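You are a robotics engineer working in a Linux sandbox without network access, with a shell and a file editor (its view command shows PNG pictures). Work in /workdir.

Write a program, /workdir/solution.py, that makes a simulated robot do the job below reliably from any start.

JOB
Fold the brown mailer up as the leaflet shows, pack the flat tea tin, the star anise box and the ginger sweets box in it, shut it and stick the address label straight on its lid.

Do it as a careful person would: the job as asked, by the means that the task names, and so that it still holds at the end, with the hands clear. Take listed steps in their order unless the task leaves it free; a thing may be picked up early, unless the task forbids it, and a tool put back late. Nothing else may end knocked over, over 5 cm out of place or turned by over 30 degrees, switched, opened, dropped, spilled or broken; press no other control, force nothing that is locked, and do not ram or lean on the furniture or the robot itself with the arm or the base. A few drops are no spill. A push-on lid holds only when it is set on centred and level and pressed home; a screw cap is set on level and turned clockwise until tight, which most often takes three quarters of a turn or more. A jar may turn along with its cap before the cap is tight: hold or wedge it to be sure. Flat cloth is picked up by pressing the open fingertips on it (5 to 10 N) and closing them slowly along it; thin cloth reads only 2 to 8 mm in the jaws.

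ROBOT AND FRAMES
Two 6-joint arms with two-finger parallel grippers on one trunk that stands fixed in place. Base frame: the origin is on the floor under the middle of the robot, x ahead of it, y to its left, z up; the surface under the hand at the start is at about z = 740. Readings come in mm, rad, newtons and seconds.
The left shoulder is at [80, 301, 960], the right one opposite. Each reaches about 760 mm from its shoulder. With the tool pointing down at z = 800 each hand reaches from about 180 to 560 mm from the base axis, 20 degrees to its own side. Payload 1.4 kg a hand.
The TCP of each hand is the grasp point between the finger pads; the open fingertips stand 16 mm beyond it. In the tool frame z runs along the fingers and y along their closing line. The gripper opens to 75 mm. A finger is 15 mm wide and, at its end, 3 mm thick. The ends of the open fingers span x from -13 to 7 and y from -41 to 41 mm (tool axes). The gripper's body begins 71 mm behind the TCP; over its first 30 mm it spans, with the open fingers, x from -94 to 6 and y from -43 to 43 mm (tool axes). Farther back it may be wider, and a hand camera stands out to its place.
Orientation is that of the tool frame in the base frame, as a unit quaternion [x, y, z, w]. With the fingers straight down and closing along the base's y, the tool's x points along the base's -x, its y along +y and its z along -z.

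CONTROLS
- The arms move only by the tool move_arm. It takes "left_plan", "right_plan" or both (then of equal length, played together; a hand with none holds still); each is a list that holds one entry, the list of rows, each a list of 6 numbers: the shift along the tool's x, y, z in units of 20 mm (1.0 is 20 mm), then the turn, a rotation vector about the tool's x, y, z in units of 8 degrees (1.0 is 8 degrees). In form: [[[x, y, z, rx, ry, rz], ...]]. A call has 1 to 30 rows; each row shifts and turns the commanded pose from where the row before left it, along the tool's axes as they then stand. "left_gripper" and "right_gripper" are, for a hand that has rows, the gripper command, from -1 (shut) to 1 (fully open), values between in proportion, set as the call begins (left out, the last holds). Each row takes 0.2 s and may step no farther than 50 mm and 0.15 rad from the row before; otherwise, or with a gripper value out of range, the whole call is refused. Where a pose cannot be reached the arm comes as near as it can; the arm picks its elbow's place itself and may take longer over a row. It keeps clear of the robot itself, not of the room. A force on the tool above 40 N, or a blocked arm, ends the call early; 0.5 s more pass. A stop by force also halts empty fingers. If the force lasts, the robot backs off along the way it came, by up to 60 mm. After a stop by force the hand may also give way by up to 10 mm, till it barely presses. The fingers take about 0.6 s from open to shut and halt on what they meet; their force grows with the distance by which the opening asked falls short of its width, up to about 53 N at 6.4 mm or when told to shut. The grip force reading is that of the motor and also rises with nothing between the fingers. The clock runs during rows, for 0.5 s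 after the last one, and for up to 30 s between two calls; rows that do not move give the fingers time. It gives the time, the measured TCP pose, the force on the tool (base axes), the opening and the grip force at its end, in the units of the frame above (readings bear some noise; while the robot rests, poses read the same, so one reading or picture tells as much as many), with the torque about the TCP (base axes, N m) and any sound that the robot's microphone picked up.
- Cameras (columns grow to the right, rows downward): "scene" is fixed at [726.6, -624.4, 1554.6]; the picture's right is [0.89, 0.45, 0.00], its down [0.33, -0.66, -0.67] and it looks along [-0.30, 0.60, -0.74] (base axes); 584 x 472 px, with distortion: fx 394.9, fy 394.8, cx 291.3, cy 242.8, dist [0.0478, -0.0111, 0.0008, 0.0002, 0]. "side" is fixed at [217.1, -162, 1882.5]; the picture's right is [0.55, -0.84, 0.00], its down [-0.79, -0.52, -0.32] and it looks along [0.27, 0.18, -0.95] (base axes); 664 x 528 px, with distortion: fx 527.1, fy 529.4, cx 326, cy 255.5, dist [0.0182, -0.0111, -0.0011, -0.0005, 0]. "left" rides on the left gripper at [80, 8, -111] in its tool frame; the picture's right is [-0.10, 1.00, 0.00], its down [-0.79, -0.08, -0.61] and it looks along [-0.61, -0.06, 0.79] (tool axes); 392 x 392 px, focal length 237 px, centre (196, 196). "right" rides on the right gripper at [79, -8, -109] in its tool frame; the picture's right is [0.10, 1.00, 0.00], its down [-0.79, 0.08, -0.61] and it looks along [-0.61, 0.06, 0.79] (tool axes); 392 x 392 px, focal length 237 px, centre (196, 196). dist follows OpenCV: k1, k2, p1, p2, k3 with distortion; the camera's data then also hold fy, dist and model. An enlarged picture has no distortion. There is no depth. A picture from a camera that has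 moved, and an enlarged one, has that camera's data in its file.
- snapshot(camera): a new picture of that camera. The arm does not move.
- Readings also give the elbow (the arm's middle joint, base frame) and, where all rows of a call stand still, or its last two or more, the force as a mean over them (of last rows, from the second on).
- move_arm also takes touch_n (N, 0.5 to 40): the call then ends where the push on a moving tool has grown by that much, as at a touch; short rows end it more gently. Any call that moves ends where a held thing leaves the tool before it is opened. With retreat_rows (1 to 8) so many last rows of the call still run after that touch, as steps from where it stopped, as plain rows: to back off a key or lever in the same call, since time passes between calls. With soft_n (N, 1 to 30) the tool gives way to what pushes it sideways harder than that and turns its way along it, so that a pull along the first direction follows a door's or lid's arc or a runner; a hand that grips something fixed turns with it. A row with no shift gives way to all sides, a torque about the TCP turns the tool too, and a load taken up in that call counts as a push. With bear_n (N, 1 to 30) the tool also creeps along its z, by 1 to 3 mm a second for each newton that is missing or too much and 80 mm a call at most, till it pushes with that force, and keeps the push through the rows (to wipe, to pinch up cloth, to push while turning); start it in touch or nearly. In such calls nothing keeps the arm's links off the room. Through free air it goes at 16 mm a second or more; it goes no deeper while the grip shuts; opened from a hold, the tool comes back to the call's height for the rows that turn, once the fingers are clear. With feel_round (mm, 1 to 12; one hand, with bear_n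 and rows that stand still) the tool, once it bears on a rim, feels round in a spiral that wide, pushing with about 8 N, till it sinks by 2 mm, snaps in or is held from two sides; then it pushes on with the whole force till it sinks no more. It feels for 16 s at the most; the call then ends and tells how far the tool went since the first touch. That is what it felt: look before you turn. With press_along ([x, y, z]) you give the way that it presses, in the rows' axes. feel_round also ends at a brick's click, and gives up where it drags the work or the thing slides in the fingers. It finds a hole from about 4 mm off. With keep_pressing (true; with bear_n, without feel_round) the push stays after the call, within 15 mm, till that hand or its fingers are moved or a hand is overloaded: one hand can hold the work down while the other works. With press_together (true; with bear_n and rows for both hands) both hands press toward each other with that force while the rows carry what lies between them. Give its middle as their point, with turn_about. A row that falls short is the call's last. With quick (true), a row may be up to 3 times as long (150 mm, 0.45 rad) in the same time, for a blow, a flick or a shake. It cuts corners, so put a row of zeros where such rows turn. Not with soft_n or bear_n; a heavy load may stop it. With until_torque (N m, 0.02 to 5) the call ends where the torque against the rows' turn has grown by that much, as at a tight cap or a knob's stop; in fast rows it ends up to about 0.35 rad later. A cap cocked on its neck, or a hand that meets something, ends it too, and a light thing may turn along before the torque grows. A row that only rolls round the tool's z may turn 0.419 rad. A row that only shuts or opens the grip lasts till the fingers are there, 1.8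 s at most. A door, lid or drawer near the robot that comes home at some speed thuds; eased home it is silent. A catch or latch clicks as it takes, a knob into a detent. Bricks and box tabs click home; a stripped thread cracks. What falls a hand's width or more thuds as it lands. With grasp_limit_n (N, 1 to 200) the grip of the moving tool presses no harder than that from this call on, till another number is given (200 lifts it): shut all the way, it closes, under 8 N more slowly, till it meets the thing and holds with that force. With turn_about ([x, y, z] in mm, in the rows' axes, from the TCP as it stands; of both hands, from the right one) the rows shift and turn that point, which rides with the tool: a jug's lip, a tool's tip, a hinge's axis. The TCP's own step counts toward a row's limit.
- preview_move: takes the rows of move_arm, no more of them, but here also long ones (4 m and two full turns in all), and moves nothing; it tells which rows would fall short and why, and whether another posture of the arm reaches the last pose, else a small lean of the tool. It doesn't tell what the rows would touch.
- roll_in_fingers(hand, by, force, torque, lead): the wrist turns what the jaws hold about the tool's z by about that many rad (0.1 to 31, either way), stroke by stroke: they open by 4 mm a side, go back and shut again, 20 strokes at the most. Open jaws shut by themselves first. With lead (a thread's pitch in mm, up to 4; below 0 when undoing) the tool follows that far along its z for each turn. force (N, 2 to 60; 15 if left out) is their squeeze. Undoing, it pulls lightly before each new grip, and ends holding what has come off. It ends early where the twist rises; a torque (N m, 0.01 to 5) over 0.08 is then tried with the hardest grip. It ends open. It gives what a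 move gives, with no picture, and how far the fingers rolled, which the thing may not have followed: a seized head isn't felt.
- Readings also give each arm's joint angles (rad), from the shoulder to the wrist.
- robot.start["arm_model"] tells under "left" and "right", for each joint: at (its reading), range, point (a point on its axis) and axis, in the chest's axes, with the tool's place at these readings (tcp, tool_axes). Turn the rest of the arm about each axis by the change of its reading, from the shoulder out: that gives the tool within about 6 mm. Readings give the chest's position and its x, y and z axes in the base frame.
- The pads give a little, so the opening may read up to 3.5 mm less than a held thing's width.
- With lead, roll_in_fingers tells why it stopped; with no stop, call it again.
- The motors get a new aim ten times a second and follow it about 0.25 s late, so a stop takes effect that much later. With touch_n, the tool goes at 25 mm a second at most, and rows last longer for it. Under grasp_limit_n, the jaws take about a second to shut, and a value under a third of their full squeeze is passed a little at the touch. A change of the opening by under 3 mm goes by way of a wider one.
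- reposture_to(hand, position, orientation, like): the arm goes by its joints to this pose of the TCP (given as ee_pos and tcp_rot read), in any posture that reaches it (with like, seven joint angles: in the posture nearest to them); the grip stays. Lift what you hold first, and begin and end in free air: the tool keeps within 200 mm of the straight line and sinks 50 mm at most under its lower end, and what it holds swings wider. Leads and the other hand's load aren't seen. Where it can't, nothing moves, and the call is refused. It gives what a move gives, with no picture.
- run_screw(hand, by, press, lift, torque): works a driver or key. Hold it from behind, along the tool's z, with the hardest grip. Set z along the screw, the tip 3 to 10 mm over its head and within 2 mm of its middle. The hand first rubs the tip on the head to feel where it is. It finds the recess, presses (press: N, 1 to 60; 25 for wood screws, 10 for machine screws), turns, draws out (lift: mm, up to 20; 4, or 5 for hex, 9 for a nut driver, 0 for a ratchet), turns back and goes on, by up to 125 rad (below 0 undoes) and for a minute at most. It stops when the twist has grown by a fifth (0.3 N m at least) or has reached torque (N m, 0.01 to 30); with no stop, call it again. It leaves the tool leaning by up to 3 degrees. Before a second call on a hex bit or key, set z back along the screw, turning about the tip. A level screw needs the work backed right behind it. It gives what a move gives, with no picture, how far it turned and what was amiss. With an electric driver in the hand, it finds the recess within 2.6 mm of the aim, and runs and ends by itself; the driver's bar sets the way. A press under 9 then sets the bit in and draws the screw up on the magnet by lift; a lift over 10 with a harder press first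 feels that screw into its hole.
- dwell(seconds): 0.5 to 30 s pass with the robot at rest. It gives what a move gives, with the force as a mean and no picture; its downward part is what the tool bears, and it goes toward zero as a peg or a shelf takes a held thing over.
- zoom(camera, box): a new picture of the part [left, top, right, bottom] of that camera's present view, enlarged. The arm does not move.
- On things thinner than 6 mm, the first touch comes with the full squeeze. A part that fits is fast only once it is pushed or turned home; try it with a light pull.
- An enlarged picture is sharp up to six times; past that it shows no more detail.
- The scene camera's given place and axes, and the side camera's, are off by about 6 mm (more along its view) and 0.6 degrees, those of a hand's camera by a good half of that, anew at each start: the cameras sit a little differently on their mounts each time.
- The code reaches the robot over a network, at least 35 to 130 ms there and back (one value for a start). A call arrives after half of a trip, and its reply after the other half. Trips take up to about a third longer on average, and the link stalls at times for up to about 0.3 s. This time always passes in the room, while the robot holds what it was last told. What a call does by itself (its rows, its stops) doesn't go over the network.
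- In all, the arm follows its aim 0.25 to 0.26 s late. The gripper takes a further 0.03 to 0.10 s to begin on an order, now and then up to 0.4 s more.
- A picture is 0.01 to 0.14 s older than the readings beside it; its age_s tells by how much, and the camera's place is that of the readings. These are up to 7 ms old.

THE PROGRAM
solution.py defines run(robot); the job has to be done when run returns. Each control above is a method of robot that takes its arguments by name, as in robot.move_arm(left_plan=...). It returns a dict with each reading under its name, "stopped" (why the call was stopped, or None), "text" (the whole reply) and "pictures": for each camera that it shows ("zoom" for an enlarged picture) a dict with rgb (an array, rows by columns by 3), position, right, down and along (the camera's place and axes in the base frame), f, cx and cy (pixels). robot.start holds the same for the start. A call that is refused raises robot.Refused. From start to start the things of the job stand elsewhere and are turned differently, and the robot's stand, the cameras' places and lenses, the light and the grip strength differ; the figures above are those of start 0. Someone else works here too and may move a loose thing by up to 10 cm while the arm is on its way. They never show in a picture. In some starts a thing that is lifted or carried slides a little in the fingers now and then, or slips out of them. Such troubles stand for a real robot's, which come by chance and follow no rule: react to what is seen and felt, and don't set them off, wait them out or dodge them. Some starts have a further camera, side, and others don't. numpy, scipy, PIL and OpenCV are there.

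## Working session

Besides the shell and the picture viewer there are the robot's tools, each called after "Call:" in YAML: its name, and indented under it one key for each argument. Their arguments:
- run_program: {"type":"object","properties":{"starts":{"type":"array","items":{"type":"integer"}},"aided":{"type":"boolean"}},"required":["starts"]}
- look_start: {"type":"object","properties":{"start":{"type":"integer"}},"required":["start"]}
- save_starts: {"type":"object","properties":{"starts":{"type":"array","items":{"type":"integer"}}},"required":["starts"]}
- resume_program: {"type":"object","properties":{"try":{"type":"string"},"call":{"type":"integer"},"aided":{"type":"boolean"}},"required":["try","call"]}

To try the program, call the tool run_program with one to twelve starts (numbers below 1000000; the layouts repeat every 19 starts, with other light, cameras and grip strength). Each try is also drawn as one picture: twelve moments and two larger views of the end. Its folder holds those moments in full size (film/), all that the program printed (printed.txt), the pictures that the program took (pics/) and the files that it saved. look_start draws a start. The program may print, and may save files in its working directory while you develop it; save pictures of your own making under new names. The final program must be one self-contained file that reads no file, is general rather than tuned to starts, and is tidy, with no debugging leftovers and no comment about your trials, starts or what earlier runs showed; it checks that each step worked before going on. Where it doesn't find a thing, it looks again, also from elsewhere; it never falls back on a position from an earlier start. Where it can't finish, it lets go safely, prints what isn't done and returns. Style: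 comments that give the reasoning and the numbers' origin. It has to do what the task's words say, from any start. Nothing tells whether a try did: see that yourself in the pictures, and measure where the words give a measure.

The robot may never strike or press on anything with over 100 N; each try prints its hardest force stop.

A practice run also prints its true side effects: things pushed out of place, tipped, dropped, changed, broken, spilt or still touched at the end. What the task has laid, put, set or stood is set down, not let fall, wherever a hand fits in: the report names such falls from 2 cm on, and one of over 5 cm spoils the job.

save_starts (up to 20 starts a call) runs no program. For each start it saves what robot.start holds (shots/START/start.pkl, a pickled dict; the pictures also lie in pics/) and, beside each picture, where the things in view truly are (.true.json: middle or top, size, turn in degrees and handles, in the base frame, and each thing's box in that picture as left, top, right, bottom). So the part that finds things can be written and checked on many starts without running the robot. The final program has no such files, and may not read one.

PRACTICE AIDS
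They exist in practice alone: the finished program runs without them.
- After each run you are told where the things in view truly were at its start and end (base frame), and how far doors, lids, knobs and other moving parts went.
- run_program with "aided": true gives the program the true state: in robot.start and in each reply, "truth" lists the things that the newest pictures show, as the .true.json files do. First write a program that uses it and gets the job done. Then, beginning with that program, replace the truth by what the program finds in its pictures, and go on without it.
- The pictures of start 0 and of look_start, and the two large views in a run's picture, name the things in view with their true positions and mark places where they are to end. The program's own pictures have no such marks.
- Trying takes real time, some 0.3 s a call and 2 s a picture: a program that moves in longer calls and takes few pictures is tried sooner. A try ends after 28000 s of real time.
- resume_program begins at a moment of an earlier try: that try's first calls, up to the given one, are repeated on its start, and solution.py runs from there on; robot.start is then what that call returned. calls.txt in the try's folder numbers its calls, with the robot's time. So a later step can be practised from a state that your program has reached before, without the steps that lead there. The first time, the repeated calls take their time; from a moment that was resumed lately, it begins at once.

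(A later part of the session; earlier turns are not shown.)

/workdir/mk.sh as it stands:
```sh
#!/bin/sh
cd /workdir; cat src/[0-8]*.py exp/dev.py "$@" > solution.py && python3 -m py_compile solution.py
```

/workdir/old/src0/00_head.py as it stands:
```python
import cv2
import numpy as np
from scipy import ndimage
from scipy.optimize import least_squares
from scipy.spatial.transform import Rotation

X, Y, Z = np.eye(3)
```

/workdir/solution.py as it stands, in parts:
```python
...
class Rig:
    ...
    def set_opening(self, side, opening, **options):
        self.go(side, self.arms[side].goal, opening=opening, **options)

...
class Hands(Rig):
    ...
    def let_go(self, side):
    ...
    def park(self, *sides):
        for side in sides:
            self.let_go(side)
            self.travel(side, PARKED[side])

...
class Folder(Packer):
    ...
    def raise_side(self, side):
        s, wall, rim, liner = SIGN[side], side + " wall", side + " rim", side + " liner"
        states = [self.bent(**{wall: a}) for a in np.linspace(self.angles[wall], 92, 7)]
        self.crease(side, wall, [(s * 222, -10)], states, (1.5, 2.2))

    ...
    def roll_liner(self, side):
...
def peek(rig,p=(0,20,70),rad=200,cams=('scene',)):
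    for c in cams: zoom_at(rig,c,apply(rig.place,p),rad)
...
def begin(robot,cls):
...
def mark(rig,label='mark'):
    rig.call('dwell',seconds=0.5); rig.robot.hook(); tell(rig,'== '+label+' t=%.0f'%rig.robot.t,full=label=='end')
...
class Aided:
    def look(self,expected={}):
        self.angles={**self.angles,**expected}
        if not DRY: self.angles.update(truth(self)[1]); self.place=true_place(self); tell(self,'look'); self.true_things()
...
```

```bash
cd /workdir && cat src/60_hands.py src/65_goods.py
```

```text
# ---------------------------------------------------------------- what the hands do to the card

def springs_back_to(angle):
    """Where a crease comes to rest after it was held at this angle for CREEP seconds; its first 12 degrees are elastic."""
    return 0.66 * (angle - 12)


CREEP = 8.0
OUTER, INNER = -1, 1


def touch_poses(frame, panel, spot, face, gap=0.0):
    """For each stance, the pose at which the shut fingers touch one face of a panel, their tips over spot.

    Where the fingers cross the panel's edge and touch with their side, the tips stand off the face; that costs.
    """
    prism = Prism(np.eye(4), PANELS[panel][3], 0, CARD)
    skin = (FINGER_SKIN - TIP) @ np.swapaxes(frame[:3, :3].T @ STANCES, 1, 2)
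    over = ((skin[..., :2] + spot) @ prism.normals.T - prism.offsets).max(2) < 0
    heights = np.where(over, -face * skin[..., 2], -9)
    stand_off, contact = heights.max(1), skin[np.arange(len(skin)), heights.argmax(1)]
    tips = apply(frame, (*spot, CARD / 2) + np.outer(face * (CARD / 2 + stand_off + gap), Z))
    sunk = np.maximum(TABLE_Z - tips[:, 2] - (STANCES[:, 2] @ (FINGER_SKIN - TIP).T).min(1), 0)
    cost = (stand_off / 16) ** 2 + np.sum((contact[:, :2] / 45) ** 2, 1) + (sunk / 2) ** 2
    return pose(tips + np.outer(sunk, Z) - STANCES @ TIP, STANCES), cost


def drawn_back(T, distance):
    """Along the middle of the fingers' taper, so that they stay within the room they took up."""
    return T @ pose(distance * unit((-0.36, 0, -1)))


def cheapest_way(costs):
    """One stance for each station, such that their costs and the turning between them are least."""
    total, came_from = costs[0], []
    for cost in costs[1:]:
        ways = total[NEIGHBOURS] + 0.12 * (APART > 0) + (APART / 40) ** 2
        came_from.append(NEIGHBOURS[np.arange(len(total)), ways.argmin(1)])
        total = ways.min(1) + cost
    way = [int(total.argmin())]
    for links in came_from[::-1]:
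        way.append(links[way[-1]])
    return way[::-1]


class Hands(Rig):
    def checked(self, side, costs, what):
        note("plan", side, what, np.round(costs, 1))
        if max(costs) > 12:
            raise Trouble(f"the {side} hand has no room to {what}")

    def press_pose(self, side, panel, spots, states=(), lean=35.0):
        """Where to press a panel on the table, leaning away from the other hand and clear of the mailer in all states."""
        frame = self.place @ folded(self.angles)[panel]
        poses, cost = map(np.concatenate, zip(*[touch_poses(frame, panel, spot, INNER) for spot in spots]))
        wish = toward(-100 if side == "right" else 100, 90 - lean)
        cost += 6 * (1 - poses[:, :3, :3] @ unit((-0.36, 0, -1)) @ wish)
        worst = np.zeros(len(cost))
        for k, state in enumerate([(self.place, self.angles), *states[::-2]]):
            keep = np.argsort(cost + worst)[:500 if k > 1 else 2500]
            poses, cost = poses[keep], cost[keep]
            worst = np.maximum(worst[keep], strain(self.arms[side], poses, 0, self.obstacles(side, *state), (panel, "table")))
        best = np.argmin(cost + worst)
        self.checked(side, [(cost + worst)[best]], f"hold the {panel} down")
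        return poses[best]

    def hold(self, side, panel, spots, states=(), force=15.0, lean=35.0):
        self.let_go(side)
        T = self.press_pose(side, panel, spots, states, lean)
        self.travel(side, self.clear_of(side, T), opening=0)
        self.go(side, pose(4 * Z) @ T, T, pressing(side, T, -force * Z), step=7, swing=3)
        self.holding[side] = T

    def let_go(self, side):
        if side in self.holding:
            T = self.arms[side].pose
            if self.holding.pop(side) is None:
                self.set_opening(side, 22)
                self.go(side, pose(50 * Z) @ T)
            else:
                self.go(side, T, pose(4 * Z) @ T, self.clear_of(side, T), step=12)

    def park(self, *sides):
        for side in sides:
            self.let_go(side)
            self.travel(side, PARKED[side])

    def stroke(self, side, spots, states, face=OUTER, start=None):
        """A pose for each state (place, angles) at which the shut fingers touch the card at that state's spot."""
        stations = []
        for k, (spot, (place, angles)) in enumerate(zip(spots, states)):
            panel = panel_at(spot)
            poses, cost = touch_poses(place @ folded(angles)[panel], panel, spot, face, gap=0 if k else 3.0)
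            cost[cost < 9] += strain(self.arms[side], poses[cost < 9], 0, self.obstacles(side, place, angles), (panel, "table"))
            cost[cost >= 9] *= 1.5
            stations.append((poses, cost))
        if start is not None:
            stations[0] = np.tile(start, (len(STANCES), 1, 1)), 30 * np.sum((STANCES - start[:3, :3]) ** 2, (1, 2))
        way = cheapest_way([cost for _, cost in stations])
        path = [poses[i] for (poses, _), i in zip(stations, way)]
        note("path", path, side, states, [cost[i] for (_, cost), i in zip(stations, way)])
        self.checked(side, [cost[i] for (_, cost), i in zip(stations, way)], f"fold the {panel}")
        return path

    def approach(self, side, T):
        self.travel(side, self.clear_of(side, T), opening=0)
        self.go(side, T, step=8)

    def clear_of(self, side, T):
        return next((A for A in (drawn_back(T, d) for d in (25, 18, 12, 6)) if self.arms[side].joints(A)[1] > 2), T)

    def sweep(self, side, spots, states, push, back_to=0, face=OUTER, wait=CREEP, start=None):
        """Push the card through its states, wait, and ease it back to the state back_to.

        The last of the spots holds for all further states; push is the force needed at first and at the end.
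        """
        spots = spots + spots[-1:] * len(states)
        path = self.stroke(side, spots, states, face, start)
        if start is None:
            self.approach(side, path[0])
        note("under", side)
        aims = [pressing(side, T, -face * force * (place @ folded(angles)[panel_at(spot)])[:3, 2])
                for T, spot, (place, angles), force in zip(path, spots, states, np.linspace(*push, len(path)))]
        self.go(side, *aims[1:], step=10, swing=5)
        note("swept", side)
        if wait:
            self.call("dwell", seconds=wait)
        self.go(side, *path[back_to:][::-1], self.clear_of(side, path[back_to]), step=16)

    def pry_wing(self, side, s, overtravel):
        """Lift a wing off the table by the friction of one fingertip against its cut edge, till the crease takes a set."""
        def path(skew, dip, finger, press):
            pointing = toward(90 + s * 90 + skew, -dip)
            edge = finger * np.cross(pointing, Z)
            arc = [(8, 76), (-0.4, 70)] + [(a, 60.3 - press * (1 - a / 110)) for a in range(0, 46, 5)]
            return [self.place @ hand((s * (81.4 + r * np.cos(np.radians(a))), 197, 1 + r * np.sin(np.radians(a))),
                                      pointing, edge, 24, finger) for a, r in arc]

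        obstacles = self.obstacles(side)
        choices = [(skew, dip, finger) for skew in range(-30, 31, 6) for dip in (30, 35, 40) for finger in (1, -1)]
        costs = [strain(self.arms[side], np.array(path(*c, overtravel))[::2], 24, obstacles, obstacles).max()
                 + (c[0] / 22) ** 2 + ((c[1] - 33) / 9) ** 2 for c in choices]
        self.checked(side, [min(costs)], "lift a wing")
        note("pry", choices[int(np.argmin(costs))])
        way = path(*choices[int(np.argmin(costs))], overtravel)
        self.travel(side, way[0], opening=24)
        self.go(side, way[1], way[2], step=4)
        note("push", side)
        self.go(side, *way[3:], *6 * way[-1:], step=6)
        note("up", side)
        self.go(side, way[-1] @ pose(-35 * Z), step=12)
        axes = way[0][:3, :3]
        return [pose(apply(self.place, (s * x, 197, z)) - axes @ TIP, axes) for x, z in ((160, 15), (152, 2.2), (132, 2.2))]

    def drag(self, goal):
        """One stroke of sliding the flat blank to a place, under the fingertips of both hands."""
        poses = {}
        for side, s in (("left", 1), ("right", -1)):
            wish = apply(inverse(blend(self.place, goal, 0.5)), (430, goal[1, 3] + s * 125, TABLE_Z))[:2]
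            _, panel, spot = min((np.linalg.norm(spot - wish), name, tuple(spot)) for name, spot in PRESS_SPOTS)
            self.hold(side, panel, [spot], force=9, lean=20)
            poses[side] = self.arms[side].pose
        steps = [blend(self.place, goal, t) @ inverse(self.place) for t in np.linspace(0.1, 1, 10)]
        ends = {side: [pose(apply(D @ T, TIP) - apply(T, TIP)) @ T for D in steps] for side, T in poses.items()}
        self.move({side: [pressing(side, T, -9 * Z) for T in ends[side]] for side in SIDES}, step=12)
        # The soft wrists trail behind: make up for that, then take the side load off again.
        for _ in range(3):
            lags = {side: (apply(ends[side][-1], TIP) - apply(arm.pose, TIP)) * (1, 1, 0) for side, arm in self.arms.items()}
            note("lag", lags)
            if max(map(np.linalg.norm, lags.values())) > 3:
                self.move({side: [pose(lags[side]) @ arm.goal] for side, arm in self.arms.items()}, step=6)
        self.move({side: [pressing(side, arm.pose, -9 * Z)] for side, arm in self.arms.items()})
        for side in SIDES:
            self.let_go(side)


PRESS_SPOTS = [(name, np.array([x, y], float)) for name, panel in PANELS.items()
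               for x in range(-225, 226, 15) for y in range(-120, 300, 15)
               if cv2.pointPolygonTest(np.array(panel[3], np.float32), (x, y), True) > 16]


# ---------------------------------------------------------------- the goods

GOODS = {"star anise box": np.array([46.0, 75.0, 16.0]), "ginger sweets box": np.array([48.0, 80.0, 16.0]),
         "flat tea tin": np.array([52.0, 85.0, 17.0])}


def good_prism(name, T):
    """A good's frame lies under the middle of its base, with y along its length."""
    return block(T, GOODS[name] * (-0.5, -0.5, 0), GOODS[name] * (0.5, 0.5, 1))


def good_grasp(tilt, cant=0.0, along=0.0):
    """Across the width, leaning by tilt toward the camera's side, the lowest fingertip corner 2.5 mm over the base."""
    height = 2.5 + 5 * abs(np.sin(np.radians(tilt))) + 33 * abs(np.sin(np.radians(cant)))
    return pose((0, along, height)) @ turn(Y, cant) @ hand((0, 0, 0), toward(90, tilt - 90), -Y)


class Packer(Hands):
    def set_aside(self, name, spots):
        side, wide = "left", GOODS[name][0] + 18
        self.things.pop(name, None)
        obstacles = self.obstacles(side)
        grasps = [good_grasp(tilt, cant) for tilt in (-15, 0, 15, 30, 45) for cant in (0, -5, 5)]
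        grasps += [turn(Z, 180) @ G for G in grasps]
        costs = strain(self.arms[side], self.goods[name] @ np.array(grasps), wide, obstacles, ["table"]) + np.tile((0, 1, 1), 10)
        self.checked(side, [costs.min()], "grasp the " + name)
        G = grasps[costs.argmin()]
        goals = np.array([level_pose(*spot, TABLE_Z, heading(spot - ARM_BASE[side][:2]) + yaw) for spot in spots for yaw in (90, -90)])
        goal = goals[strain(self.arms[side], goals @ G, 75, obstacles, ["table"]).argmin()]
        T = self.goods[name] @ G
        self.travel(side, pose(35 * Z) @ T, opening=wide)
        self.go(side, T, step=10)
        self.set_opening(side, 0, grasp_limit_n=25)
        note("gripped", side)
        self.go(side, pose(35 * Z) @ T, step=12)
        self.travel(side, pose(35 * Z) @ goal @ G)
        self.go(side, pose(-Z) @ goal @ G, step=10)
        self.set_opening(side, wide, grasp_limit_n=200)
        self.go(side, pose(35 * Z) @ goal @ G)
        self.goods[name] = goal
        self.things[name] = good_prism(name, goal)
```

```bash
cd /workdir && cat src/70_fold.py exp/dev.py dry.py ed.py lib.py zs.sh
```

```text
# ---------------------------------------------------------------- folding the tray

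SIGN = {"left": -1, "right": 1}


class Folder(Packer):
    def bent(self, **angles):
        return self.place, {**self.angles, **{name.replace("_", " "): a for name, a in angles.items()}}

    def tipped(self, panel, angles):
        """The state in which a panel next to the floor stays flat on the table and all the rest rises."""
        angles = {**self.angles, **angles}
        return self.place @ inverse(folded(angles)[panel]), angles

    def lift_wing(self, side):
        s, wing = SIGN[side], side + " wing"
        for overtravel in (10, 12, 8, 14, 10, 12):
            self.hold(OTHER[side], "lid", [(-s * x, 195) for x in (0, 25, 50)], force=16)
            way_in, before = self.pry_wing(side, s, overtravel), self.place
            self.look({wing: 12})
            if self.angles[wing] > 7.5:
                self.go(side, *(self.place @ inverse(before) @ way_in), opening=0, step=7)
                return
        raise Trouble("no edge of the blank came off the table")

    def start_front(self, side):
        s, wing = SIGN[side], side + " wing"
        sag = {wing: self.angles[wing] + 5, "lid": 3, "back": 6}
        states = [self.bent()] + [self.tipped("front", {**sag, "front": a}) for a in range(0, 56, 5)]
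        states[1:1] = [self.bent(**{name: (a + self.angles.get(name, 0)) / 2 for name, a in sag.items()})]
        self.hold(OTHER[side], "front", [(s * 30, -80)], states)
        self.sweep(side, [(s * x, 197) for x in (134, 128, 122, 116)], states, (1.5, 1.8), back_to=4, start=self.arms[side].goal)
        self.place, self.angles = self.tipped("front", {"front": 15})

    def fold_back(self, side):
        s, flat = SIGN[side], self.place @ folded(self.angles)["front"]
        spots = [(s * 62, 256)]
        self.approach(side, self.stroke(side, 3 * spots, [(flat, {**self.angles, "back": a}) for a in (12, 20, 30)])[0])
        note("under", side)
        self.let_go(OTHER[side])
        self.place = flat
        self.look({"front": 21})
        self.push_back(side, 105, start=self.arms[side].goal)
        self.push_back(side, 149)

    def push_back(self, side, end, start=None):
        s, rest = SIGN[side], self.angles["back"]
        states = [self.bent(back=max(rest, 12))] + [self.bent(back=a, lid=8) for a in np.linspace(rest + 12, end, 10)]
        panel, spot = ("floor", (-s * 40, -10)) if end < 120 else (OTHER[side] + " wall", (-s * 135, -25))
        if end > 100:
            self.hold(OTHER[side], panel, [spot], states, force=18, lean=45)
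        spots = [(s * 62, np.interp(angles["back"], (106, 135), (256, 185))) for _, angles in states]
        self.crease(side, "back", spots, states, (1.5, 2.4 if end < 120 else 4), start=start)

    def push_front(self, side, end):
        s = SIGN[side]
        states = [self.bent(front=a) for a in np.linspace(self.angles["front"], end, 8)]
        panel, spot, x = ("floor", (-s * 25, -10), 68) if end < 120 else (OTHER[side] + " wall", (-s * 102, 25), -5)
        self.hold(OTHER[side], panel, [spot], states, force=20, lean=45)
        self.crease(side, "front", [(s * x, -118 if end < 120 else -112)], states, (6, 8) if end < 120 else (2, 12))

    def crease(self, side, name, spots, states, push, start=None):
        end = states[-1][1][name]
        self.farthest[name] = max(self.farthest.get(name, 0), end if end > 120 else end - 14)
        rest = min(springs_back_to(self.farthest[name]), end)
        back_to = sum(angles[name] < rest - 6 for _, angles in states[1:])
        self.sweep(side, spots, states, push, back_to, wait=CREEP * (end > 120), start=start)
        self.look({name: rest})

    def push_ear(self, side, wall, end):
        s, t, ear = SIGN[side], 1 if wall == "back" else -1, f"{side} {wall} ear"
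        gives = 9 * (wall == "back")
        states = [self.bent()] + [self.bent(**{ear: a, wall: self.angles[wall] + gives * np.cos(np.radians(a + 30))})
                                  for a in np.linspace(self.angles.get(ear, 0) + 10, end, 11)]
        self.crease(side, ear, [(s * 134, t * 86)], states, (2.5, 3.3))

    def best(self, side, ways, opening, what, touching=(), extra=0.0, states=None):
        """Of several ways (runs of poses, one for each state), the one with the most room."""
        ways = np.array(ways)
        costs = np.array([strain(self.arms[side], ways[:, k], opening, self.obstacles(side, *state), touching)
                          for k, state in enumerate(states or ways.shape[1] * [self.bent()])])
        best = np.argmin(costs.max(0) + costs.mean(0) + extra)
        note("path", ways[best], side, states or ways.shape[1] * [self.bent()], costs[:, best], opening)
        self.checked(side, costs[:, best], what)
        return list(ways[best])

    def grip_front(self, side, xs=(45,), moves=(np.eye(4),), lean=45):
        """Pinch the front wall upright, with room to carry the box through these moves. Returns the poses for them."""
        self.let_go(side)
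        choices = [(x, a, s) for x in xs for a in range(-40, 51, 5) for s in (1, -1)]
        grasps = [pose((SIGN[side] * x, -59.1, 36)) @ turn(Y, SIGN[side] * a) @ hand((0, 0, 0), -Z, s * X) for x, a, s in choices]
        way = self.best(side, [[self.place @ D @ G for D in moves] for G in grasps], 4, "hold the front wall", ["front"],
                        [((a - lean) / 14) ** 2 for _, a, _ in choices],
                        [(self.place @ D, {**self.angles, "front": 90}) for D in moves])
        outward = pose(-35 * np.cos(np.radians(self.angles["front"])) * self.place[:3, 1])
        self.travel(side, pose(55 * Z) @ outward @ way[0], opening=44)
        self.go(side, outward @ way[0], way[0], step=12)
        self.set_opening(side, 0)
        self.holding[side], self.angles["front"] = None, 90
        return way

    def grip_ears(self, side):
        """Pinch both ears of one side and draw them down to the floor, which stands the front and the back upright."""
        self.let_go(side)
        ways = [[self.place @ pose((SIGN[side] * 90, 32, z)) @ turn(X, lean) @ hand((0, 0, 0), -Z, -Y) for z in (88, 28)]
                for lean in (38, 45, 50)]
        above, T = self.best(side, ways, 30, "hold the ears", (side + " front ear", side + " back ear"))
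        self.travel(side, above, opening=30)
        for _ in range(1):
            self.go(side, T, opening=30, step=12)
            self.set_opening(side, 0, grasp_limit_n=15)
            self.go(side, pressing(side, pose(-9 * Z) @ T, -7 * Z), step=4)
            note("drawn", side)
        self.set_opening(side, 0, grasp_limit_n=200)
        self.holding[side] = None
        self.look({"front": 91, "back": 91})

    def start_sides(self, side):
        self.park(OTHER[side])
        tilts = [turn(Y, s * a, (s * 93.3, 0, 0)) for s in (-1, 1) for a in (0, 20, 40, 20, 0)]
        self.go(side, *self.grip_front(side, (-30, 0, 30), tilts, lean=20), step=12, swing=5)
        self.look({"left wall": 14, "right wall": 14})

    def raise_side(self, side):
        s, wall, rim, liner = SIGN[side], side + " wall", side + " rim", side + " liner"
        states = [self.bent(**{wall: a}) for a in np.linspace(self.angles[wall], 92, 7)]
        self.crease(side, wall, [(s * 222, -10)], states, (1.5, 2.2))

    def roll(self, side, opening, leans):
        """Stand a side wall up and turn its liner inward with one of the open fingers. Returns the poses of the stages.

        leans gives, for each turn of the liner against the wall, how far the hand leans outward.
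        """
        s, wall, rim, liner = SIGN[side], side + " wall", side + " rim", side + " liner"
        rest, curl = self.angles[wall], self.angles.get(rim, 0) + self.angles.get(liner, 0)
        lean = np.interp(curl, list(leans), list(leans.values()))
        stages = [(w, curl, lean + (90 - w) / 2) for w in (rest - 5, (rest + 90) / 2, 90)]
        stages += [(90, a, out) for a, out in leans.items() if a > curl + 5]
        states = [self.bent(**{wall: w, rim: 0.6 * a, liner: 0.4 * a}) for w, a, _ in stages]
        frames = [folded(angles)[liner] for _, angles in states]
        tips = [pose(apply(F, (s * 211, 0, 0))) @ turn(Y, s * out) for F, (_, _, out) in zip(frames, stages)]
        choices = [(y, lean, flip) for y in (-16, -6, 4) for lean in (18, 25, 32, 39) for flip in (1, -1)]
        ways = [[self.place @ T @ pose((s * opening / 2, y, 0)) @ turn(X, lean) @ hand((0, 0, 0), -Z, flip * Y) for T in tips]
                for y, lean, flip in choices]
        way = self.best(side, ways, opening, "roll the liner over", (wall, rim, liner), [abs(c[0]) / 30 for c in choices], states)
        self.travel(side, way[0] @ pose(-20 * Z), opening=opening)
        self.go(side, *way[:3], step=8, swing=4)
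        for T, F in zip(way[3:], frames[3:]):
            self.go(side, pressing(side, T, 6 * (self.place @ F)[:3, 2]), step=8, swing=4)
            note("roll", side)
        return way

    def crease_rim(self, side):
        way = self.roll(side, 30, {0: 48, 25: 42, 45: 32, 62: 20, 78: 7, 90: 0})
        for force in (10, 16):
            self.go(side, pressing(side, pose(-4 * Z) @ way[-1], -force * Z), step=5)
            note("swept", side)
        self.go(side, *way[:3:-1], *way[1::-1], way[0] @ pose(-20 * Z), step=12)
        self.look({side + " wall": 50, side + " rim": 52, side + " liner": 15})

    def roll_liner(self, side):
        s = SIGN[side]
        upright = self.roll(side, 60, {20: 42, 50: 33, 70: 28, 90: 22, 108: 12, 122: 0})[-1][:3, :3]

        def astride(opening, z):
            return pose(apply(self.place, (s * (95 - opening / 2), -6, z)) - upright @ TIP, upright)

        for opening, z in ((43, 50), (34, 42), (25, 36)):
            self.go(side, pressing(side, astride(opening, z), -4 * Z), opening=opening, step=12)
            note("roll", side)
        self.heard = ""
        for squeeze in (10, 15, 20, 25, 25):
            for opening, z in ((20, 37), (16, 40), (12, 42), (0, 44)):
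                self.go(side, astride(max(opening, 9), z), opening=opening, grasp_limit_n=25)
            note("roll", side)
            self.set_opening(side, 16)
            self.set_opening(side, 0, grasp_limit_n=squeeze)
            self.go(side, pressing(side, astride(9, 34), -squeeze * Z), step=3)
            note("wiped", side)
            if self.heard.count("click") >= 2:
                break
            self.go(side, astride(22, 36), opening=24)
        else:
            raise Trouble(f"the {side} liner's tabs did not click into their slots")
        self.go(side, astride(9, 34), opening=24, grasp_limit_n=200)
        self.holding[side] = None
        self.look({f"{side} {name}": 90 for name in ("wall", "rim", "liner", "front ear", "back ear")})

    def flare_wing(self, side):
        wing = side + " wing"
        states = [self.bent()] + [self.bent(**{wing: a, "lid": self.angles["lid"] - 5}) for a in (-10, -20, -30)]
        self.sweep(side, [(SIGN[side] * 134, 185)], states, (2, 4), face=INNER, wait=0)
        self.look({wing: -8})

# ======== development harness
import pickle,time,os,glob,io,itertools
np.set_printoptions(suppress=True,precision=1,linewidth=200)
NAMES={'front wall':'front','back wall':'back','lid':'lid','tuck flap':'flap'}
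for s_ in('left','right'): NAMES.update({s_+' outer wall':s_+' wall',s_+' wall top':s_+' rim',s_+' inner wall':s_+' liner',s_+' lid wing':s_+' wing',s_+' front ear':s_+' front ear',s_+' back ear':s_+' back ear'})
DRY=False; RIG=None; QUIET=set(); PEEK=set(); ANG={}
class Spy:
    """logs calls; keeps the last truth"""
    def __init__(s,robot): s._r=robot; s.start=robot.start; s.Refused=robot.Refused; s.last=robot.start; s.n=0; s.t=robot.start.get('time',0); s.hook=None
    def __getattr__(s,name):
        def f(**kw):
            if s.hook: s.hook()
            r=getattr(s._r,name)(**kw); s.n+=1
            if 'time' in r:
                s.last=r; s.t=r['time']; ANG.update(truth(RIG)[1])
                ex=[l for l in r['text'].split('\n') if l and not l.startswith(('left_','right_','chest','time','stops so far')) and 'joints allow' not in l]
                if ex: print(f'  #{s.n}',' | '.join(ex).replace(' (the readings are from after the stop); the commanded pose is now the measured one','')[:200])
            return r
        return f
def truth(rig):
    ang={};B=None
    for t in rig.robot.last.get('truth',[]):
        if t['name']=='brown mailer': B=t
        elif t['name'][13:] in NAMES: ang[NAMES[t['name'][13:]]]=t['now']
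    return B,ang
def thing(rig,name): return next((t for t in rig.robot.last.get('truth',[]) if name in t['name']),None)
def true_place(rig):
    t,ang=truth(rig); F=folded(ang)
    P=[(np.zeros(2),t['centre'][:2])]
    for u in rig.robot.last['truth']:
        n=NAMES.get(u['name'][13:])
        if n:
            p=PANELS[n][0]; ok=True
            while p!='floor': ok&=p in ang; p=PANELS[p][0]
            if ok: P.append((apply(F[n],(*PANELS[n][1],1.4))[:2]+(apply(F[n],[0,{'ear':94.3*(-1 if 'front' in n else 1),'ing':184.3}.get(n[-3:],0),0])-apply(F[n],[0,0,0]))[:2],u['pivot'][:2]))
    a=np.array([p[0] for p in P]);b=np.array([p[1] for p in P])
    r=least_squares(lambda x:np.r_[(apply(level_pose(x[0],x[1],0,x[2]),np.c_[a,0*a[:,0]])[:,:2]-b).ravel(),wrap(x[2]-t['yaw'])],[*t['centre'][:2],t['yaw']])
    return level_pose(r.x[0],r.x[1],740,r.x[2])
def short(n): return ''.join(w[0].upper() for w in n.split()[:-1])+n.split()[-1]
def fmt(v): return ','.join('%.0f'%x for x in v)
TOLD={}
def tell(rig,label='',side=None,full=False):
    if DRY: return
    t,ang=truth(rig); s=f'#{rig.robot.n} {label}:'
    if t:
        b=f" box {fmt(t['centre'])} y{t['yaw']:.0f}"+(f" tilt{t['tilt']}" if t['tilt'] else '')
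        if full or b.replace('742','741')!=TOLD.get('box'): s+=b
        TOLD['box']=b.replace('742','741')
    for n,a in sorted(ANG.items()):
        if abs(a-(0 if full else TOLD.get(n,0)))>=1: s+=f' {short(n)}={a:.0f}'; TOLD[n]=a
    for h in ([side] if isinstance(side,str) else side or []):
        a=rig.arms[h]; B=inverse(rig.place)
        s+=f' |{h[0]} tip {fmt(apply(B@a.pose,TIP))} err {fmt(apply(B@a.pose,TIP)-apply(B@a.goal,TIP))} F {fmt(B[:3,:3]@a.force)}'+(f' op {a.opening}' if a.opening else '')
    print(s)
def stance(T):
    z=T[:3,2]; hd=heading(z); dip=np.degrees(np.arcsin(-z[2])); A=aimed((0,0,0),hd,dip)
    return '%.0f/%.0f/%.0f'%(hd,dip,np.degrees(np.arctan2(T[:3,0]@A[:3,1],T[:3,0]@A[:3,0])))
def note(label,*a):
    if label in PEEK and not DRY: peek(RIG)
    if label in QUIET: return
    if label=='path': print('   ',' '.join(k for k,_ in itertools.groupby(map(stance,a[0]))),*([] if max(a[3])<3 else ['WHY',why(a[1],a[0][np.argmax(a[3])],RIG.obstacles(a[1],*a[2][np.argmax(a[3])]),*a[4:])]))
    elif label=='plan':
        if max(a[2])>1.5: print('   ',a[0][0],a[1],'cost max %.1f at %d, mean %.1f'%(max(a[2]),np.argmax(a[2]),np.mean(a[2])))
    elif len(a)==1 and isinstance(a[0],(str,tuple)) and (a[0] in SIDES or a[0]==SIDES): tell(RIG,label,a[0])
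    else: print('   ',label,*a)
def zoom_at(rig,name,P,rad):
    v=rig.fixed[name]; u=v.project(P); w=v.K[0,0]*rad/np.linalg.norm(P-v.camera[:3,3]); H,W=v.shape
    return rig.robot.zoom(camera=name,box=[float(np.clip(x,0,m)) for x,m in zip([u[0]-w*1.24,u[1]-w,u[0]+w*1.24,u[1]+w],[W,H,W,H])])
def peek(rig,p=(0,20,70),rad=200,cams=('scene',)):
    for c in cams: zoom_at(rig,c,apply(rig.place,p),rad)
def key(r): return '%.1f_%s_%s'%(r['time'],'_'.join('%.0f'%x for x in r['left_ee_pos']),'_'.join('%.0f'%x for x in r['right_ee_pos']))
def freeze(o):
    if isinstance(o,dict): return {k:freeze(v) for k,v in o.items()}
    if isinstance(o,(list,tuple)): return type(o)(map(freeze,o))
    if type(o).__name__ in('Arm','View','Prism'): return {'__c':type(o).__name__,**freeze({k:v for k,v in o.__dict__.items() if k!='rgb'})}
    return o
def thaw(o):
    if isinstance(o,dict):
        d={k:thaw(v) for k,v in o.items()}
        if '__c' not in d: return d
        c=globals()[d.pop('__c')]; x=c.__new__(c); x.__dict__.update(d); return x
    if isinstance(o,(list,tuple)): return type(o)(map(thaw,o))
    return o
def begin(robot,cls):
    global RIG
    spy=Spy(robot); RIG=rig=cls(spy); rig.resumed=False
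    if robot.start.get('time',1)>0:
        r=robot.start; want=np.r_[r['time']*3,r['left_ee_pos'],r['right_ee_pos']]
        fs=glob.glob('/workdir/state/%d.*.pkl'%(r['time']-.45))+glob.glob('/workdir/state/%d.*.pkl'%(r['time']+.45))
        fs=sorted(fs or glob.glob('/workdir/state/*.pkl'),key=os.path.getmtime)[::-1]
        d=[np.abs(np.array([float(x) for x in os.path.basename(f)[:-4].split('_')])*[3,1,1,1,1,1,1]-want).max() for f in fs]
        n,st=pickle.load(open(fs[int(np.argmin(d))],'rb')); spy.n=n
        if min(d)>1: print('resumed at call',n,'time',r['time'],'mismatch %.1f'%min(d))
        st=thaw(st); ANG.update(st.pop('ANG')); TOLD.update(ANG); st.pop('last_reply'); rig.__dict__.update(st); rig.resumed=True
    done=set()
    def hook(force=False):
        k=key(spy.last)
        if DRY or spy.last is robot.start or (k in done and not force): return
        done.add(k)
        st=freeze({k:v for k,v in rig.__dict__.items() if k not in('robot','heard')})
        st['last_reply']={k:v for k,v in spy.last.items() if k!='text'}; st['ANG']=ANG; pickle.dump((spy.n,st),open(f'/workdir/state/{k}.pkl','wb'))
    spy.hook=hook
    return rig
def mark(rig,label='mark'):
    rig.call('dwell',seconds=0.5); rig.robot.hook(); tell(rig,'== '+label+' t=%.0f'%rig.robot.t,full=label=='end')
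def aimed(tip,hd,dip,roll=0): return hand(tip,toward(hd,-dip),toward(hd,90-dip))@turn(Z,roll,TIP)
class Aided:
    def look(self,expected={}):
        self.angles={**self.angles,**expected}
        if not DRY: self.angles.update(truth(self)[1]); self.place=true_place(self); tell(self,'look'); self.true_things()
    def true_things(self):
        self.things['leaflet']=block(np.eye(4),(660,-600,740),(900,-170,1010))
        for t in self.robot.last['truth']:
            if t['name']=='address label': self.things.setdefault('feeder',block(level_pose(*t['centre'][:2],740,t['yaw']),(-60,-45,0),(60,100,78)))
            if t['name'].endswith(('box','tin')): self.goods[t['name']]=T=level_pose(*t['centre'][:2],t['foot_top_z'][0],t['yaw']); self.things[t['name']]=good_prism(t['name'],T)
    def aided_start(rig):
        rig.fixed={}
        for c in('scene','side'):
            if c in rig.robot.start['pictures']: v=View(rig.robot.start['pictures'][c]); v.shape=v.rgb.shape[:2]; rig.fixed[c]=v
        rig.look(); rig.park('right','left')
        for h in SIDES: rig.calibrate(h); rig.travel(h,PARKED[h],opening=0)
def why(side,T,obstacles,opening=0):
    m,r=arm_balls(side,T,opening); s=f'{stance(T)} room {joints_for(side,T)[1]:.0f}'
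    for n,o in obstacles.items():
        c=o.distance(m)-r; i=np.argmin(np.where(c<0,c,c/ELBOW_ROOM))
        if c[i]<0.5*ELBOW_ROOM[i]: s+=f' | {n} {c[i]:.0f}@'+(fmt(HAND_BALLS[i,[0,2]]) if i<len(HAND_BALLS) else f'arm{i-len(HAND_BALLS)}')
    return s
"""dry.py RUN[:START] CALL : run solution.py against ideal kinematics from a saved state"""
import sys,re
exec(open('solution.py').read()); DRY=True
t=[float(l.split()[1]) for l in open(glob.glob(f'runs/{int(sys.argv[1].split(":")[0]):03d}_*'+('t'+sys.argv[1].split(":")[1] if ':' in sys.argv[1] else ''))[0]+'/calls.txt') if l.split()[0]==sys.argv[2]][0]
fs=[f for f in glob.glob('state/*.pkl') if abs(float(os.path.basename(f).split('_')[0])-t)<0.45 and pickle.load(open(f,'rb'))[0]==int(sys.argv[2])]
n,st=pickle.load(open(max(fs,key=os.path.getmtime),'rb')); st=thaw(st)
class Mock:
    class Refused(Exception): pass
    def __init__(s):
        s.T={h:st['arms'][h].read for h in SIDES}; s.op={h:st['arms'][h].opening for h in SIDES}; s.t=t; s.n=n
        s.truth=st['last_reply'].get('truth',[]); s.start=s.reply(); s.T={h:st['arms'][h].aim for h in SIDES}
    def reply(s):
        r={'time':s.t,'text':'','stopped':None,'truth':s.truth,'pictures':{}}
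        for h in SIDES: r.update({h+'_ee_pos':s.T[h][:3,3],h+'_tcp_rot':Rotation.from_matrix(s.T[h][:3,:3]).as_quat(),h+'_opening':s.op[h],h+'_force':[0,0,0]})
        return r
    def move_arm(s,**k):
        s.n+=1; w={}
        for i in range(len((k.get('left_plan') or k['right_plan'])[0])):
            for h in SIDES:
                if h+'_plan' in k:
                    r=np.array(k[h+'_plan'][0][i]); assert np.linalg.norm(r[:3])<2.5 and np.linalg.norm(r[3:])<1.074,r
                    s.T[h]=s.T[h]@twist(np.r_[r[:3]*20,np.radians(r[3:]*8)])
                    if h+'_gripper' in k: s.op[h]=round((k[h+'_gripper']+1)*37.5,1)
                    v=joints_for(h,s.T[h])[1]
                    if v<0: w[h+' room']=min(w.get(h+' room',0),round(v,1))
            s.t+=.2
        if w: print(f'  !! #{s.n}',{a:float(b) for a,b in w.items()})
        s.t+=.6; return s.reply()
    def dwell(s,seconds): s.n+=1; s.t+=seconds; return s.reply()
    def zoom(s,**k): s.n+=1; return {}
t0=time.time(); m=Mock(); run(m); print('dry ok: %d calls, %.0f s, cpu %.0f'%(m.n-n,m.t-t,time.time()-t0))
def sub(f,a,b):
    import glob
    f=glob.glob('/workdir/src/%s*'%f)[0] if f[0].isdigit() else f
    s=open(f).read(); assert s.count(a)==1,(a,s.count(a)); open(f,'w').write(s.replace(a,b))
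def between(f,a,b,new):
    import glob
    f=glob.glob('/workdir/src/%s*'%f)[0] if f[0].isdigit() else f
    s=open(f).read(); i=s.index(a); j=s.index(b,i) if b else len(s); open(f,'w').write(s[:i]+new+s[j:])
import glob
exec(''.join(open(f).read() for f in sorted(glob.glob('/workdir/src/[0-8]*.py'))+['/workdir/exp/dev.py']))
#!/bin/sh
# montage of the last run's zooms: zs.sh cols scale [sed-range]
cd /workdir; d=${D:-$(ls -dt runs/* | head -1)}; python3 mont.py v/a.png $1 $2 $(ls $d/pics/*.png | grep -v /000_ | sed -n "${3:-1,\$}p")
```

```bash
cd /workdir && cat exp/a.py; echo ------; cat exp/t.py; echo -----; cat exp/base0.py | head -40; echo ----; cat runs/034_start5/printed.txt | tail -40; cat src/00_head.py; ls runs/034_start5
```

```text
class J(Aided,Folder): pass
def run(robot):
    rig=begin(robot,J); rig.look(); QUIET.update(['under','path'])
    rig.set_opening('left',0,grasp_limit_n=200); rig.holding['left']=None
    rig.let_go('right'); rig.look()
    rig.flare_wing('right'); mark(rig,'flared')
    rig.raise_side('right'); mark(rig,'raised')
    rig.roll_liner('right'); mark(rig,'rolled'); rig.park('left','right'); peek(rig); peek(rig,cams=[c for c in rig.fixed if c=='side'])
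    mark(rig,'end')
------
class J(Aided,Folder): pass
def run(robot):
    rig=begin(robot,J); rig.true_things(); rig.park('left')
    for a in(15,30,45,60):
      for s in(1,-1):
        T=rig.place@pose((45, -59.1, 36)) @ turn(Y, a) @ hand((0, 0, 0), -Z, s * X)
        o=rig.obstacles('right',*rig.bent(front=90))
        print(a,s,strain(rig.arms['right'],T[None],4,o,['front']),why('right',T,o),np.degrees(joints_for('right',T)[0]))
-----

import pickle,time
def reading(r,h): return pose(r[h+'_ee_pos'],Rotation.from_quat(r[h+'_tcp_rot']).as_matrix())
class Rb:
    def __init__(s,robot):
        s.robot=robot; s.r=robot.start; s.cmd={h:reading(s.r,h) for h in('left','right')}
    def go(s,h,Ts,step=25,deg=7,grip=None,**kw):
        if isinstance(Ts,np.ndarray): Ts=[Ts]
        P=[s.cmd[h]]
        for T in Ts:
            A=P[-1]; d,a=gap(A,T); n=max(1,int(np.ceil(max(d/step,a/deg))))
            P+=[blend(A,T,(k+1)/n) for k in range(n)]
        m=min(joints_for(h,T)[1] for T in P[1:])
        if m<0: print('unreachable',h,m)
        rows=[]
        for A,B in zip(P,P[1:]):
            D=inverse(A)@B; rows.append([*(D[:3,3]/20),*(np.degrees(rotvec(D))/8)])
        for k in range(0,len(rows),30):
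            a={h+'_plan':[np.array(rows[k:k+30]).tolist()]}
            if grip is not None: a[h+'_gripper']=grip/37.5-1
            s.r=s.robot.move_arm(**a,**kw); s.cmd[h]=P[min(k+30,len(rows))]
            ex=[l for l in s.r['text'].split('\n') if not l.startswith(('left_','right_','chest','time')) and 'joints allow' not in l]
            if ex: print(ex)
            if s.r['stopped'] or 'out of reach' in s.r['text']:
                s.cmd[h]=reading(s.r,h); break
        return s.r
def proj(c,P):
    d=np.array(P)-c['position']; z=d@c['along']; return c['cx']+c['f']*(d@c['right'])/z, c['cy']+c['f']*(d@c['down'])/z, z
def zoomat(robot,c,name,P,rad):
    u,v,d=proj(c,P); w=c['f']*rad/d; H,W=c['rgb'].shape[:2]
    return robot.zoom(camera=name,box=[float(np.clip(x,0,m)) for x,m in zip([u-w,v-w,u+w,v+w],[W,H,W,H])])
----
#257 look: box 420,31,742 y-94
#260 look: RBear=87 RFear=89
#263 swept: box 426,32,744 y-92 tilt1 back=84 lid=-0 Rwing=-9 |r tip 124,89,148 err 1,3,15 F 3,-4,1
#264 look: box 423,33,742 y-93 Rwing=-1
#265 == flared t=706:
    r fold the right liner cost max 14.8 at 0, mean 2.5
Traceback (most recent call last):
  File "solution.py", line 1256, in run
    rig.raise_side('right'); mark(rig,'raised')
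    ~~~~~~~~~~~~~~^^^^^^^^^
  File "solution.py", line 1055, in raise_side
    self.crease(side, wall, [(s * 222, -10)], states, (1.5, 2.2))
    ~~~~~~~~~~~^^^^^^^^^^^^^^^^^^^^^^^^^^^^^^^^^^^^^^^^^^^^^^^^^^
  File "solution.py", line 995, in crease
    self.sweep(side, spots, states, push, back_to, wait=CREEP * (end > 120), start=start)
    ~~~~~~~~~~^^^^^^^^^^^^^^^^^^^^^^^^^^^^^^^^^^^^^^^^^^^^^^^^^^^^^^^^^^^^^^^^^^^^^^^^^^^
  File "solution.py", line 822, in sweep
    path = self.stroke(side, spots, states, face, start)
  File "solution.py", line 806, in stroke
    self.checked(side, [cost[i] for (_, cost), i in zip(stations, way)], f"fold the {panel}")
    ~~~~~~~~~~~~^^^^^^^^^^^^^^^^^^^^^^^^^^^^^^^^^^^^^^^^^^^^^^^^^^^^^^^^^^^^^^^^^^^^^^^^^^^^^
  File "solution.py", line 754, in checked
    raise Trouble(f"the {side} hand has no room to {what}")
<run_path>.Trouble: the right hand has no room to fold the right liner
import cv2
import numpy as np
from scipy import ndimage
from scipy.optimize import least_squares
from scipy.spatial import cKDTree
from scipy.spatial.transform import Rotation

X, Y, Z = np.eye(3)
calls.txt
film
film.png
printed.txt
solution.py
```

View /workdir/start0/pics/000_scene.png

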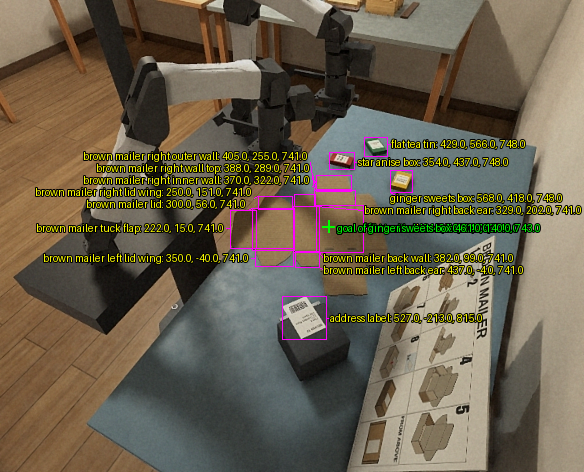

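```bash
cd /workdir && cat > exp/a.py <<'E'
class J(Aided,Folder): pass
def run(robot):
    rig=begin(robot,J); rig.look(); QUIET.update(['under'])
    rig.set_opening('left',0,grasp_limit_n=200); rig.holding['left']=None
    rig.let_go('right'); rig.look()
    print(rig.place[:3,3],rig.angles)
    rig.raise_side('right'); mark(rig,'raised')
    rig.roll_liner('right'); mark(rig,'rolled'); rig.park('left','right'); peek(rig); peek(rig,cams=[c for c in rig.fixed if c=='side'])
    mark(rig,'end')
E
./mk.sh exp/a.py && python3 dry.py 33:5 257 2>&1 | tail -20; cat runs/033_start5/printed.txt | tail -30; cat runs/031_start5/printed.txt | tail -40; tail -12 runs/031_start5/solution.py; tail -12 runs/030_start5/solution.py
```

```text
[418.2  31.  740. ] {'right front ear': 89.7, 'left liner': 15.0, 'right wall': 13.3, 'right rim': 1.1, 'left rim': 30.4, 'front': 85.9, 'right liner': 0.1, 'left wall': 50.5, 'left front ear': 88.4, 'right back ear': 90.9, 'left back ear': 84.0, 'right wing': 0.1, 'back': 89.6, 'lid': 5.4, 'left wing': -0.1, 'flap': -1.2}
    45/54/-90 68/54/-90 72/43/-90 WHY 45/54/-90 room 35 | table 0@4,14 | feeder -38@-80,-54 | right liner 1@1,-16
    r fold the right liner cost max 14.7 at 0, mean 2.7
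Traceback (most recent call last):
  File "/workdir/dry.py", line 31, in <module>
    t0=time.time(); m=Mock(); run(m); print('dry ok: %d calls, %.0f s, cpu %.0f'%(m.n-n,m.t-t,time.time()-t0))
                              ~~~^^^
  File "<string>", line 1256, in run
  File "<string>", line 1055, in raise_side
  File "<string>", line 995, in crease
  File "<string>", line 822, in sweep
  File "<string>", line 806, in stroke
  File "<string>", line 754, in checked
Trouble: the right hand has no room to fold the right liner
#250 open: w89.9 r69.4 l109.3 u7.8 z2.8 op15.5 tip -90,-10,41 F 1,2,-2
#252 pinch 8: w90.0 r69.9 l110.1 u6.2 z2.7 op9.2 tip -91,-10,41 F -2,-2,1
#253 down: w89.9 r73.5 l106.7 u6.1 z2.3 op9.2 tip -91,-11,38 F -1,-1,7
  #254 heard: click, click
#254 down: w90.0 r80.4 l99.9 u6.1 z1.5 op9.4 tip -91,-10,35 F -2,-5,9
#255 down: w90.1 r80.4 l99.9 u6.1 z1.5 op9.5 tip -91,-9,30 F -0,-1,12
#257 open: w89.7 r80.2 l99.1 u7.4 z1.6 op16.2 tip -91,-8,31 F -1,-1,0
#259 pinch 15: w89.9 r80.5 l99.8 u6.1 z1.5 op9.0 tip -91,-9,41 F -1,0,1
#260 down: w89.9 r80.5 l99.8 u6.1 z1.5 op9.0 tip -91,-10,39 F -0,-3,14
#261 down: w90.3 r80.5 l99.8 u6.1 z1.5 op9.1 tip -92,-11,37 F -0,-8,26
#262 down: w90.3 r80.6 l99.8 u6.0 z1.4 op9.4 tip -93,-11,31 F -1,-13,29
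#264 open: w89.7 r80.4 l98.9 u7.4 z1.5 op16.0 tip -92,-10,32 F -0,0,2
#266 pinch 25: w89.9 r80.6 l99.7 u6.1 z1.5 op9.0 tip -90,-10,41 F 0,2,-0
#267 down: w90.1 r80.6 l99.7 u6.1 z1.5 op9.0 tip -91,-11,38 F -3,-9,20
#268 down: w90.2 r80.6 l99.7 u6.1 z1.5 op9.0 tip -93,-15,32 F -2,-8,28
  #269 stopped in row 2 (left hand): the force on the tool passed its limit at 42 N
#269 down: w90.2 r80.8 l99.5 u6.1 z1.4 op9.0 tip -91,-7,38 F -1,-2,12
#271 open: w89.7 r80.6 l98.7 u7.4 z1.5 op16.0 tip -94,-13,33 F 1,-0,3
#273 pinch 34: w89.7 r81.0 l99.4 u6.0 z1.5 op9.0 tip -93,-17,34 F 2,2,-0
#274 down: w90.0 r81.0 l99.4 u6.0 z1.4 op8.8 tip -94,-21,29 F 0,-5,20
#275 down: w90.2 r81.0 l99.3 u6.2 z1.4 op8.8 tip -96,-26,22 F -2,-7,34
  #276 stopped in row 2 (left hand): the force on the tool passed its limit at 46 N
#276 down: w90.2 r81.4 l99.0 u6.0 z1.4 op9.0 tip -93,-15,30 F -1,-2,12
#279 == end t=721: box 421,28,742 y-94 back=90 flap=-1 front=86 LBear=90 LFear=90 Lliner=98 Lrim=81 Lwall=90 lid=5 RBear=92 RFear=91 Rrim=1 Rwall=13
#209 swept: box 415,30,742 y-95 LBear=89 LFear=89 Lliner=5 Lrim=6 Lwall=88 |l tip -88,-11,130 err 0,-1,-2 F -2,4,-0
#210 look: LBear=84 Lliner=1 Lrim=1 Lwall=40
#211 == raised t=611:
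#214 roll: LBear=92 Lliner=13 Lrim=17 Lwall=90 |l tip -84,2,103 err -3,3,-4 F -3,-1,-0 op 30.0
#215 roll: box 414,30,741 y-95 LBear=94 Lrim=36 |l tip -72,2,96 err -2,3,-1 F -2,5,-1 op 30.0
#216 roll: LBear=97 Lrim=51 |l tip -66,2,89 err -1,3,1 F -2,4,0 op 30.0
#217 roll: LBear=100 Lliner=18 Lrim=61 |l tip -63,2,82 err -0,3,3 F -3,-3,3 op 30.0
#218 roll: Lliner=32 Lrim=58 |l tip -62,2,76 err 1,3,5 F -3,-4,6 op 30.0
#219 swept: Lliner=33 |l tip -63,2,75 err 2,7,10 F 1,-2,18 op 30.0
#220 swept: |l tip -63,2,74 err 3,11,13 F 0,-0,23 op 30.0
#221 look: box 415,30,741 y-95 LBear=84 Lliner=15 Lrim=30 Lwall=50
#222 == curled t=632:
#225 swept: box 414,30,744 y-95 tilt3 back=91 flap=-3 front=92 LFear=88 Lwing=-8 lid=8 |l tip -61,34,196 err 1,3,-1 F -3,9,1
#226 look: box 414,30,742 y-95 back=84 flap=-1 front=90 Lwing=-0 lid=6
#227 == erect t=647:
#233 drawn: box 418,31,742 y-94 back=89 front=86 RBear=91 RFear=90 |r tip 89,35,22 err -7,13,14 F 3,-4,11 op 2.7
#234 look:
#236 == ears held t=662:
#239 roll: box 417,30,742 y-93 LBear=90 LFear=90 Lliner=24 Lrim=53 Lwall=90 RFear=91 |l tip -75,-12,73 err 2,4,4 F -2,-1,3 op 59.9
#240 roll: Lliner=30 Lrim=70 |l tip -74,-13,59 err 6,4,4 F -1,1,2 op 59.9
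#241 roll: Lliner=31 Lrim=88 Lwall=87 |l tip -80,-13,49 err 7,4,4 F 1,3,1 op 60.1
#242 roll: Lliner=43 Lrim=86 |l tip -83,-12,48 err 10,5,4 F 0,-2,2 op 60.1
#243 swept: box 418,30,742 y-93 Lliner=44 Lwall=90 |l tip -73,-11,46 err 3,2,1 F 0,-0,3 op 43.3
#244 swept: box 418,29,741 y-93 Lliner=46 Lrim=99 RBear=92 |l tip -78,-10,39 err 3,3,3 F -1,-4,5 op 33.3
#245 swept: Lliner=59 |l tip -82,-9,35 err 3,4,4 F -1,-4,5 op 24.8
#246 swept: Lliner=73 Lrim=90 |l tip -84,-9,34 err 6,4,7 F 1,-4,15 op 20.0
#247 swept: box 418,28,741 y-93 Lliner=85 Lrim=82 |l tip -84,-8,34 err 5,5,7 F -5,-9,14 op 17.4
#249 look: box 419,29,742 y-94 LBear=88 LFear=88 Lliner=44 Lrim=58 Lwall=66
#251 == end t=684: box 419,29,742 y-94 back=90 flap=-1 front=86 LBear=88 LFear=88 Lliner=44 Lrim=58 Lwall=66 lid=5 RBear=92 RFear=91 Rrim=1 Rwall=13
        c=o.distance(m)-r; i=np.argmin(np.where(c<0,c,c/ELBOW_ROOM))
        if c[i]<0.5*ELBOW_ROOM[i]: s+=f' | {n} {c[i]:.0f}@'+(fmt(HAND_BALLS[i,[0,2]]) if i<len(HAND_BALLS) else f'arm{i-len(HAND_BALLS)}')
    return s
class J(Aided,Folder): pass
def run(robot):
    rig=begin(robot,J); rig.true_things(); QUIET.update(['under','path'])
    rig.raise_side('left'); mark(rig,'raised')
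    rig.crease_rim('left'); mark(rig,'curled')
    rig.push_back('left',94); mark(rig,'erect')
    rig.grip_ears('right'); peek(rig); mark(rig,'ears held')
    rig.roll_liner('left'); peek(rig)
    mark(rig,'end')
def why(side,T,obstacles,opening=0):
    m,r=arm_balls(side,T,opening); s=f'{stance(T)} room {joints_for(side,T)[1]:.0f}'
    for n,o in obstacles.items():
        c=o.distance(m)-r; i=np.argmin(np.where(c<0,c,c/ELBOW_ROOM))
        if c[i]<0.5*ELBOW_ROOM[i]: s+=f' | {n} {c[i]:.0f}@'+(fmt(HAND_BALLS[i,[0,2]]) if i<len(HAND_BALLS) else f'arm{i-len(HAND_BALLS)}')
    return s
class J(Aided,Folder): pass
def run(robot):
    rig=begin(robot,J); rig.true_things(); QUIET.update(['under','path'])
    rig.grip_ears('right'); peek(rig); mark(rig,'ears held')
    rig.roll_liner('left'); peek(rig)
    mark(rig,'end')
```

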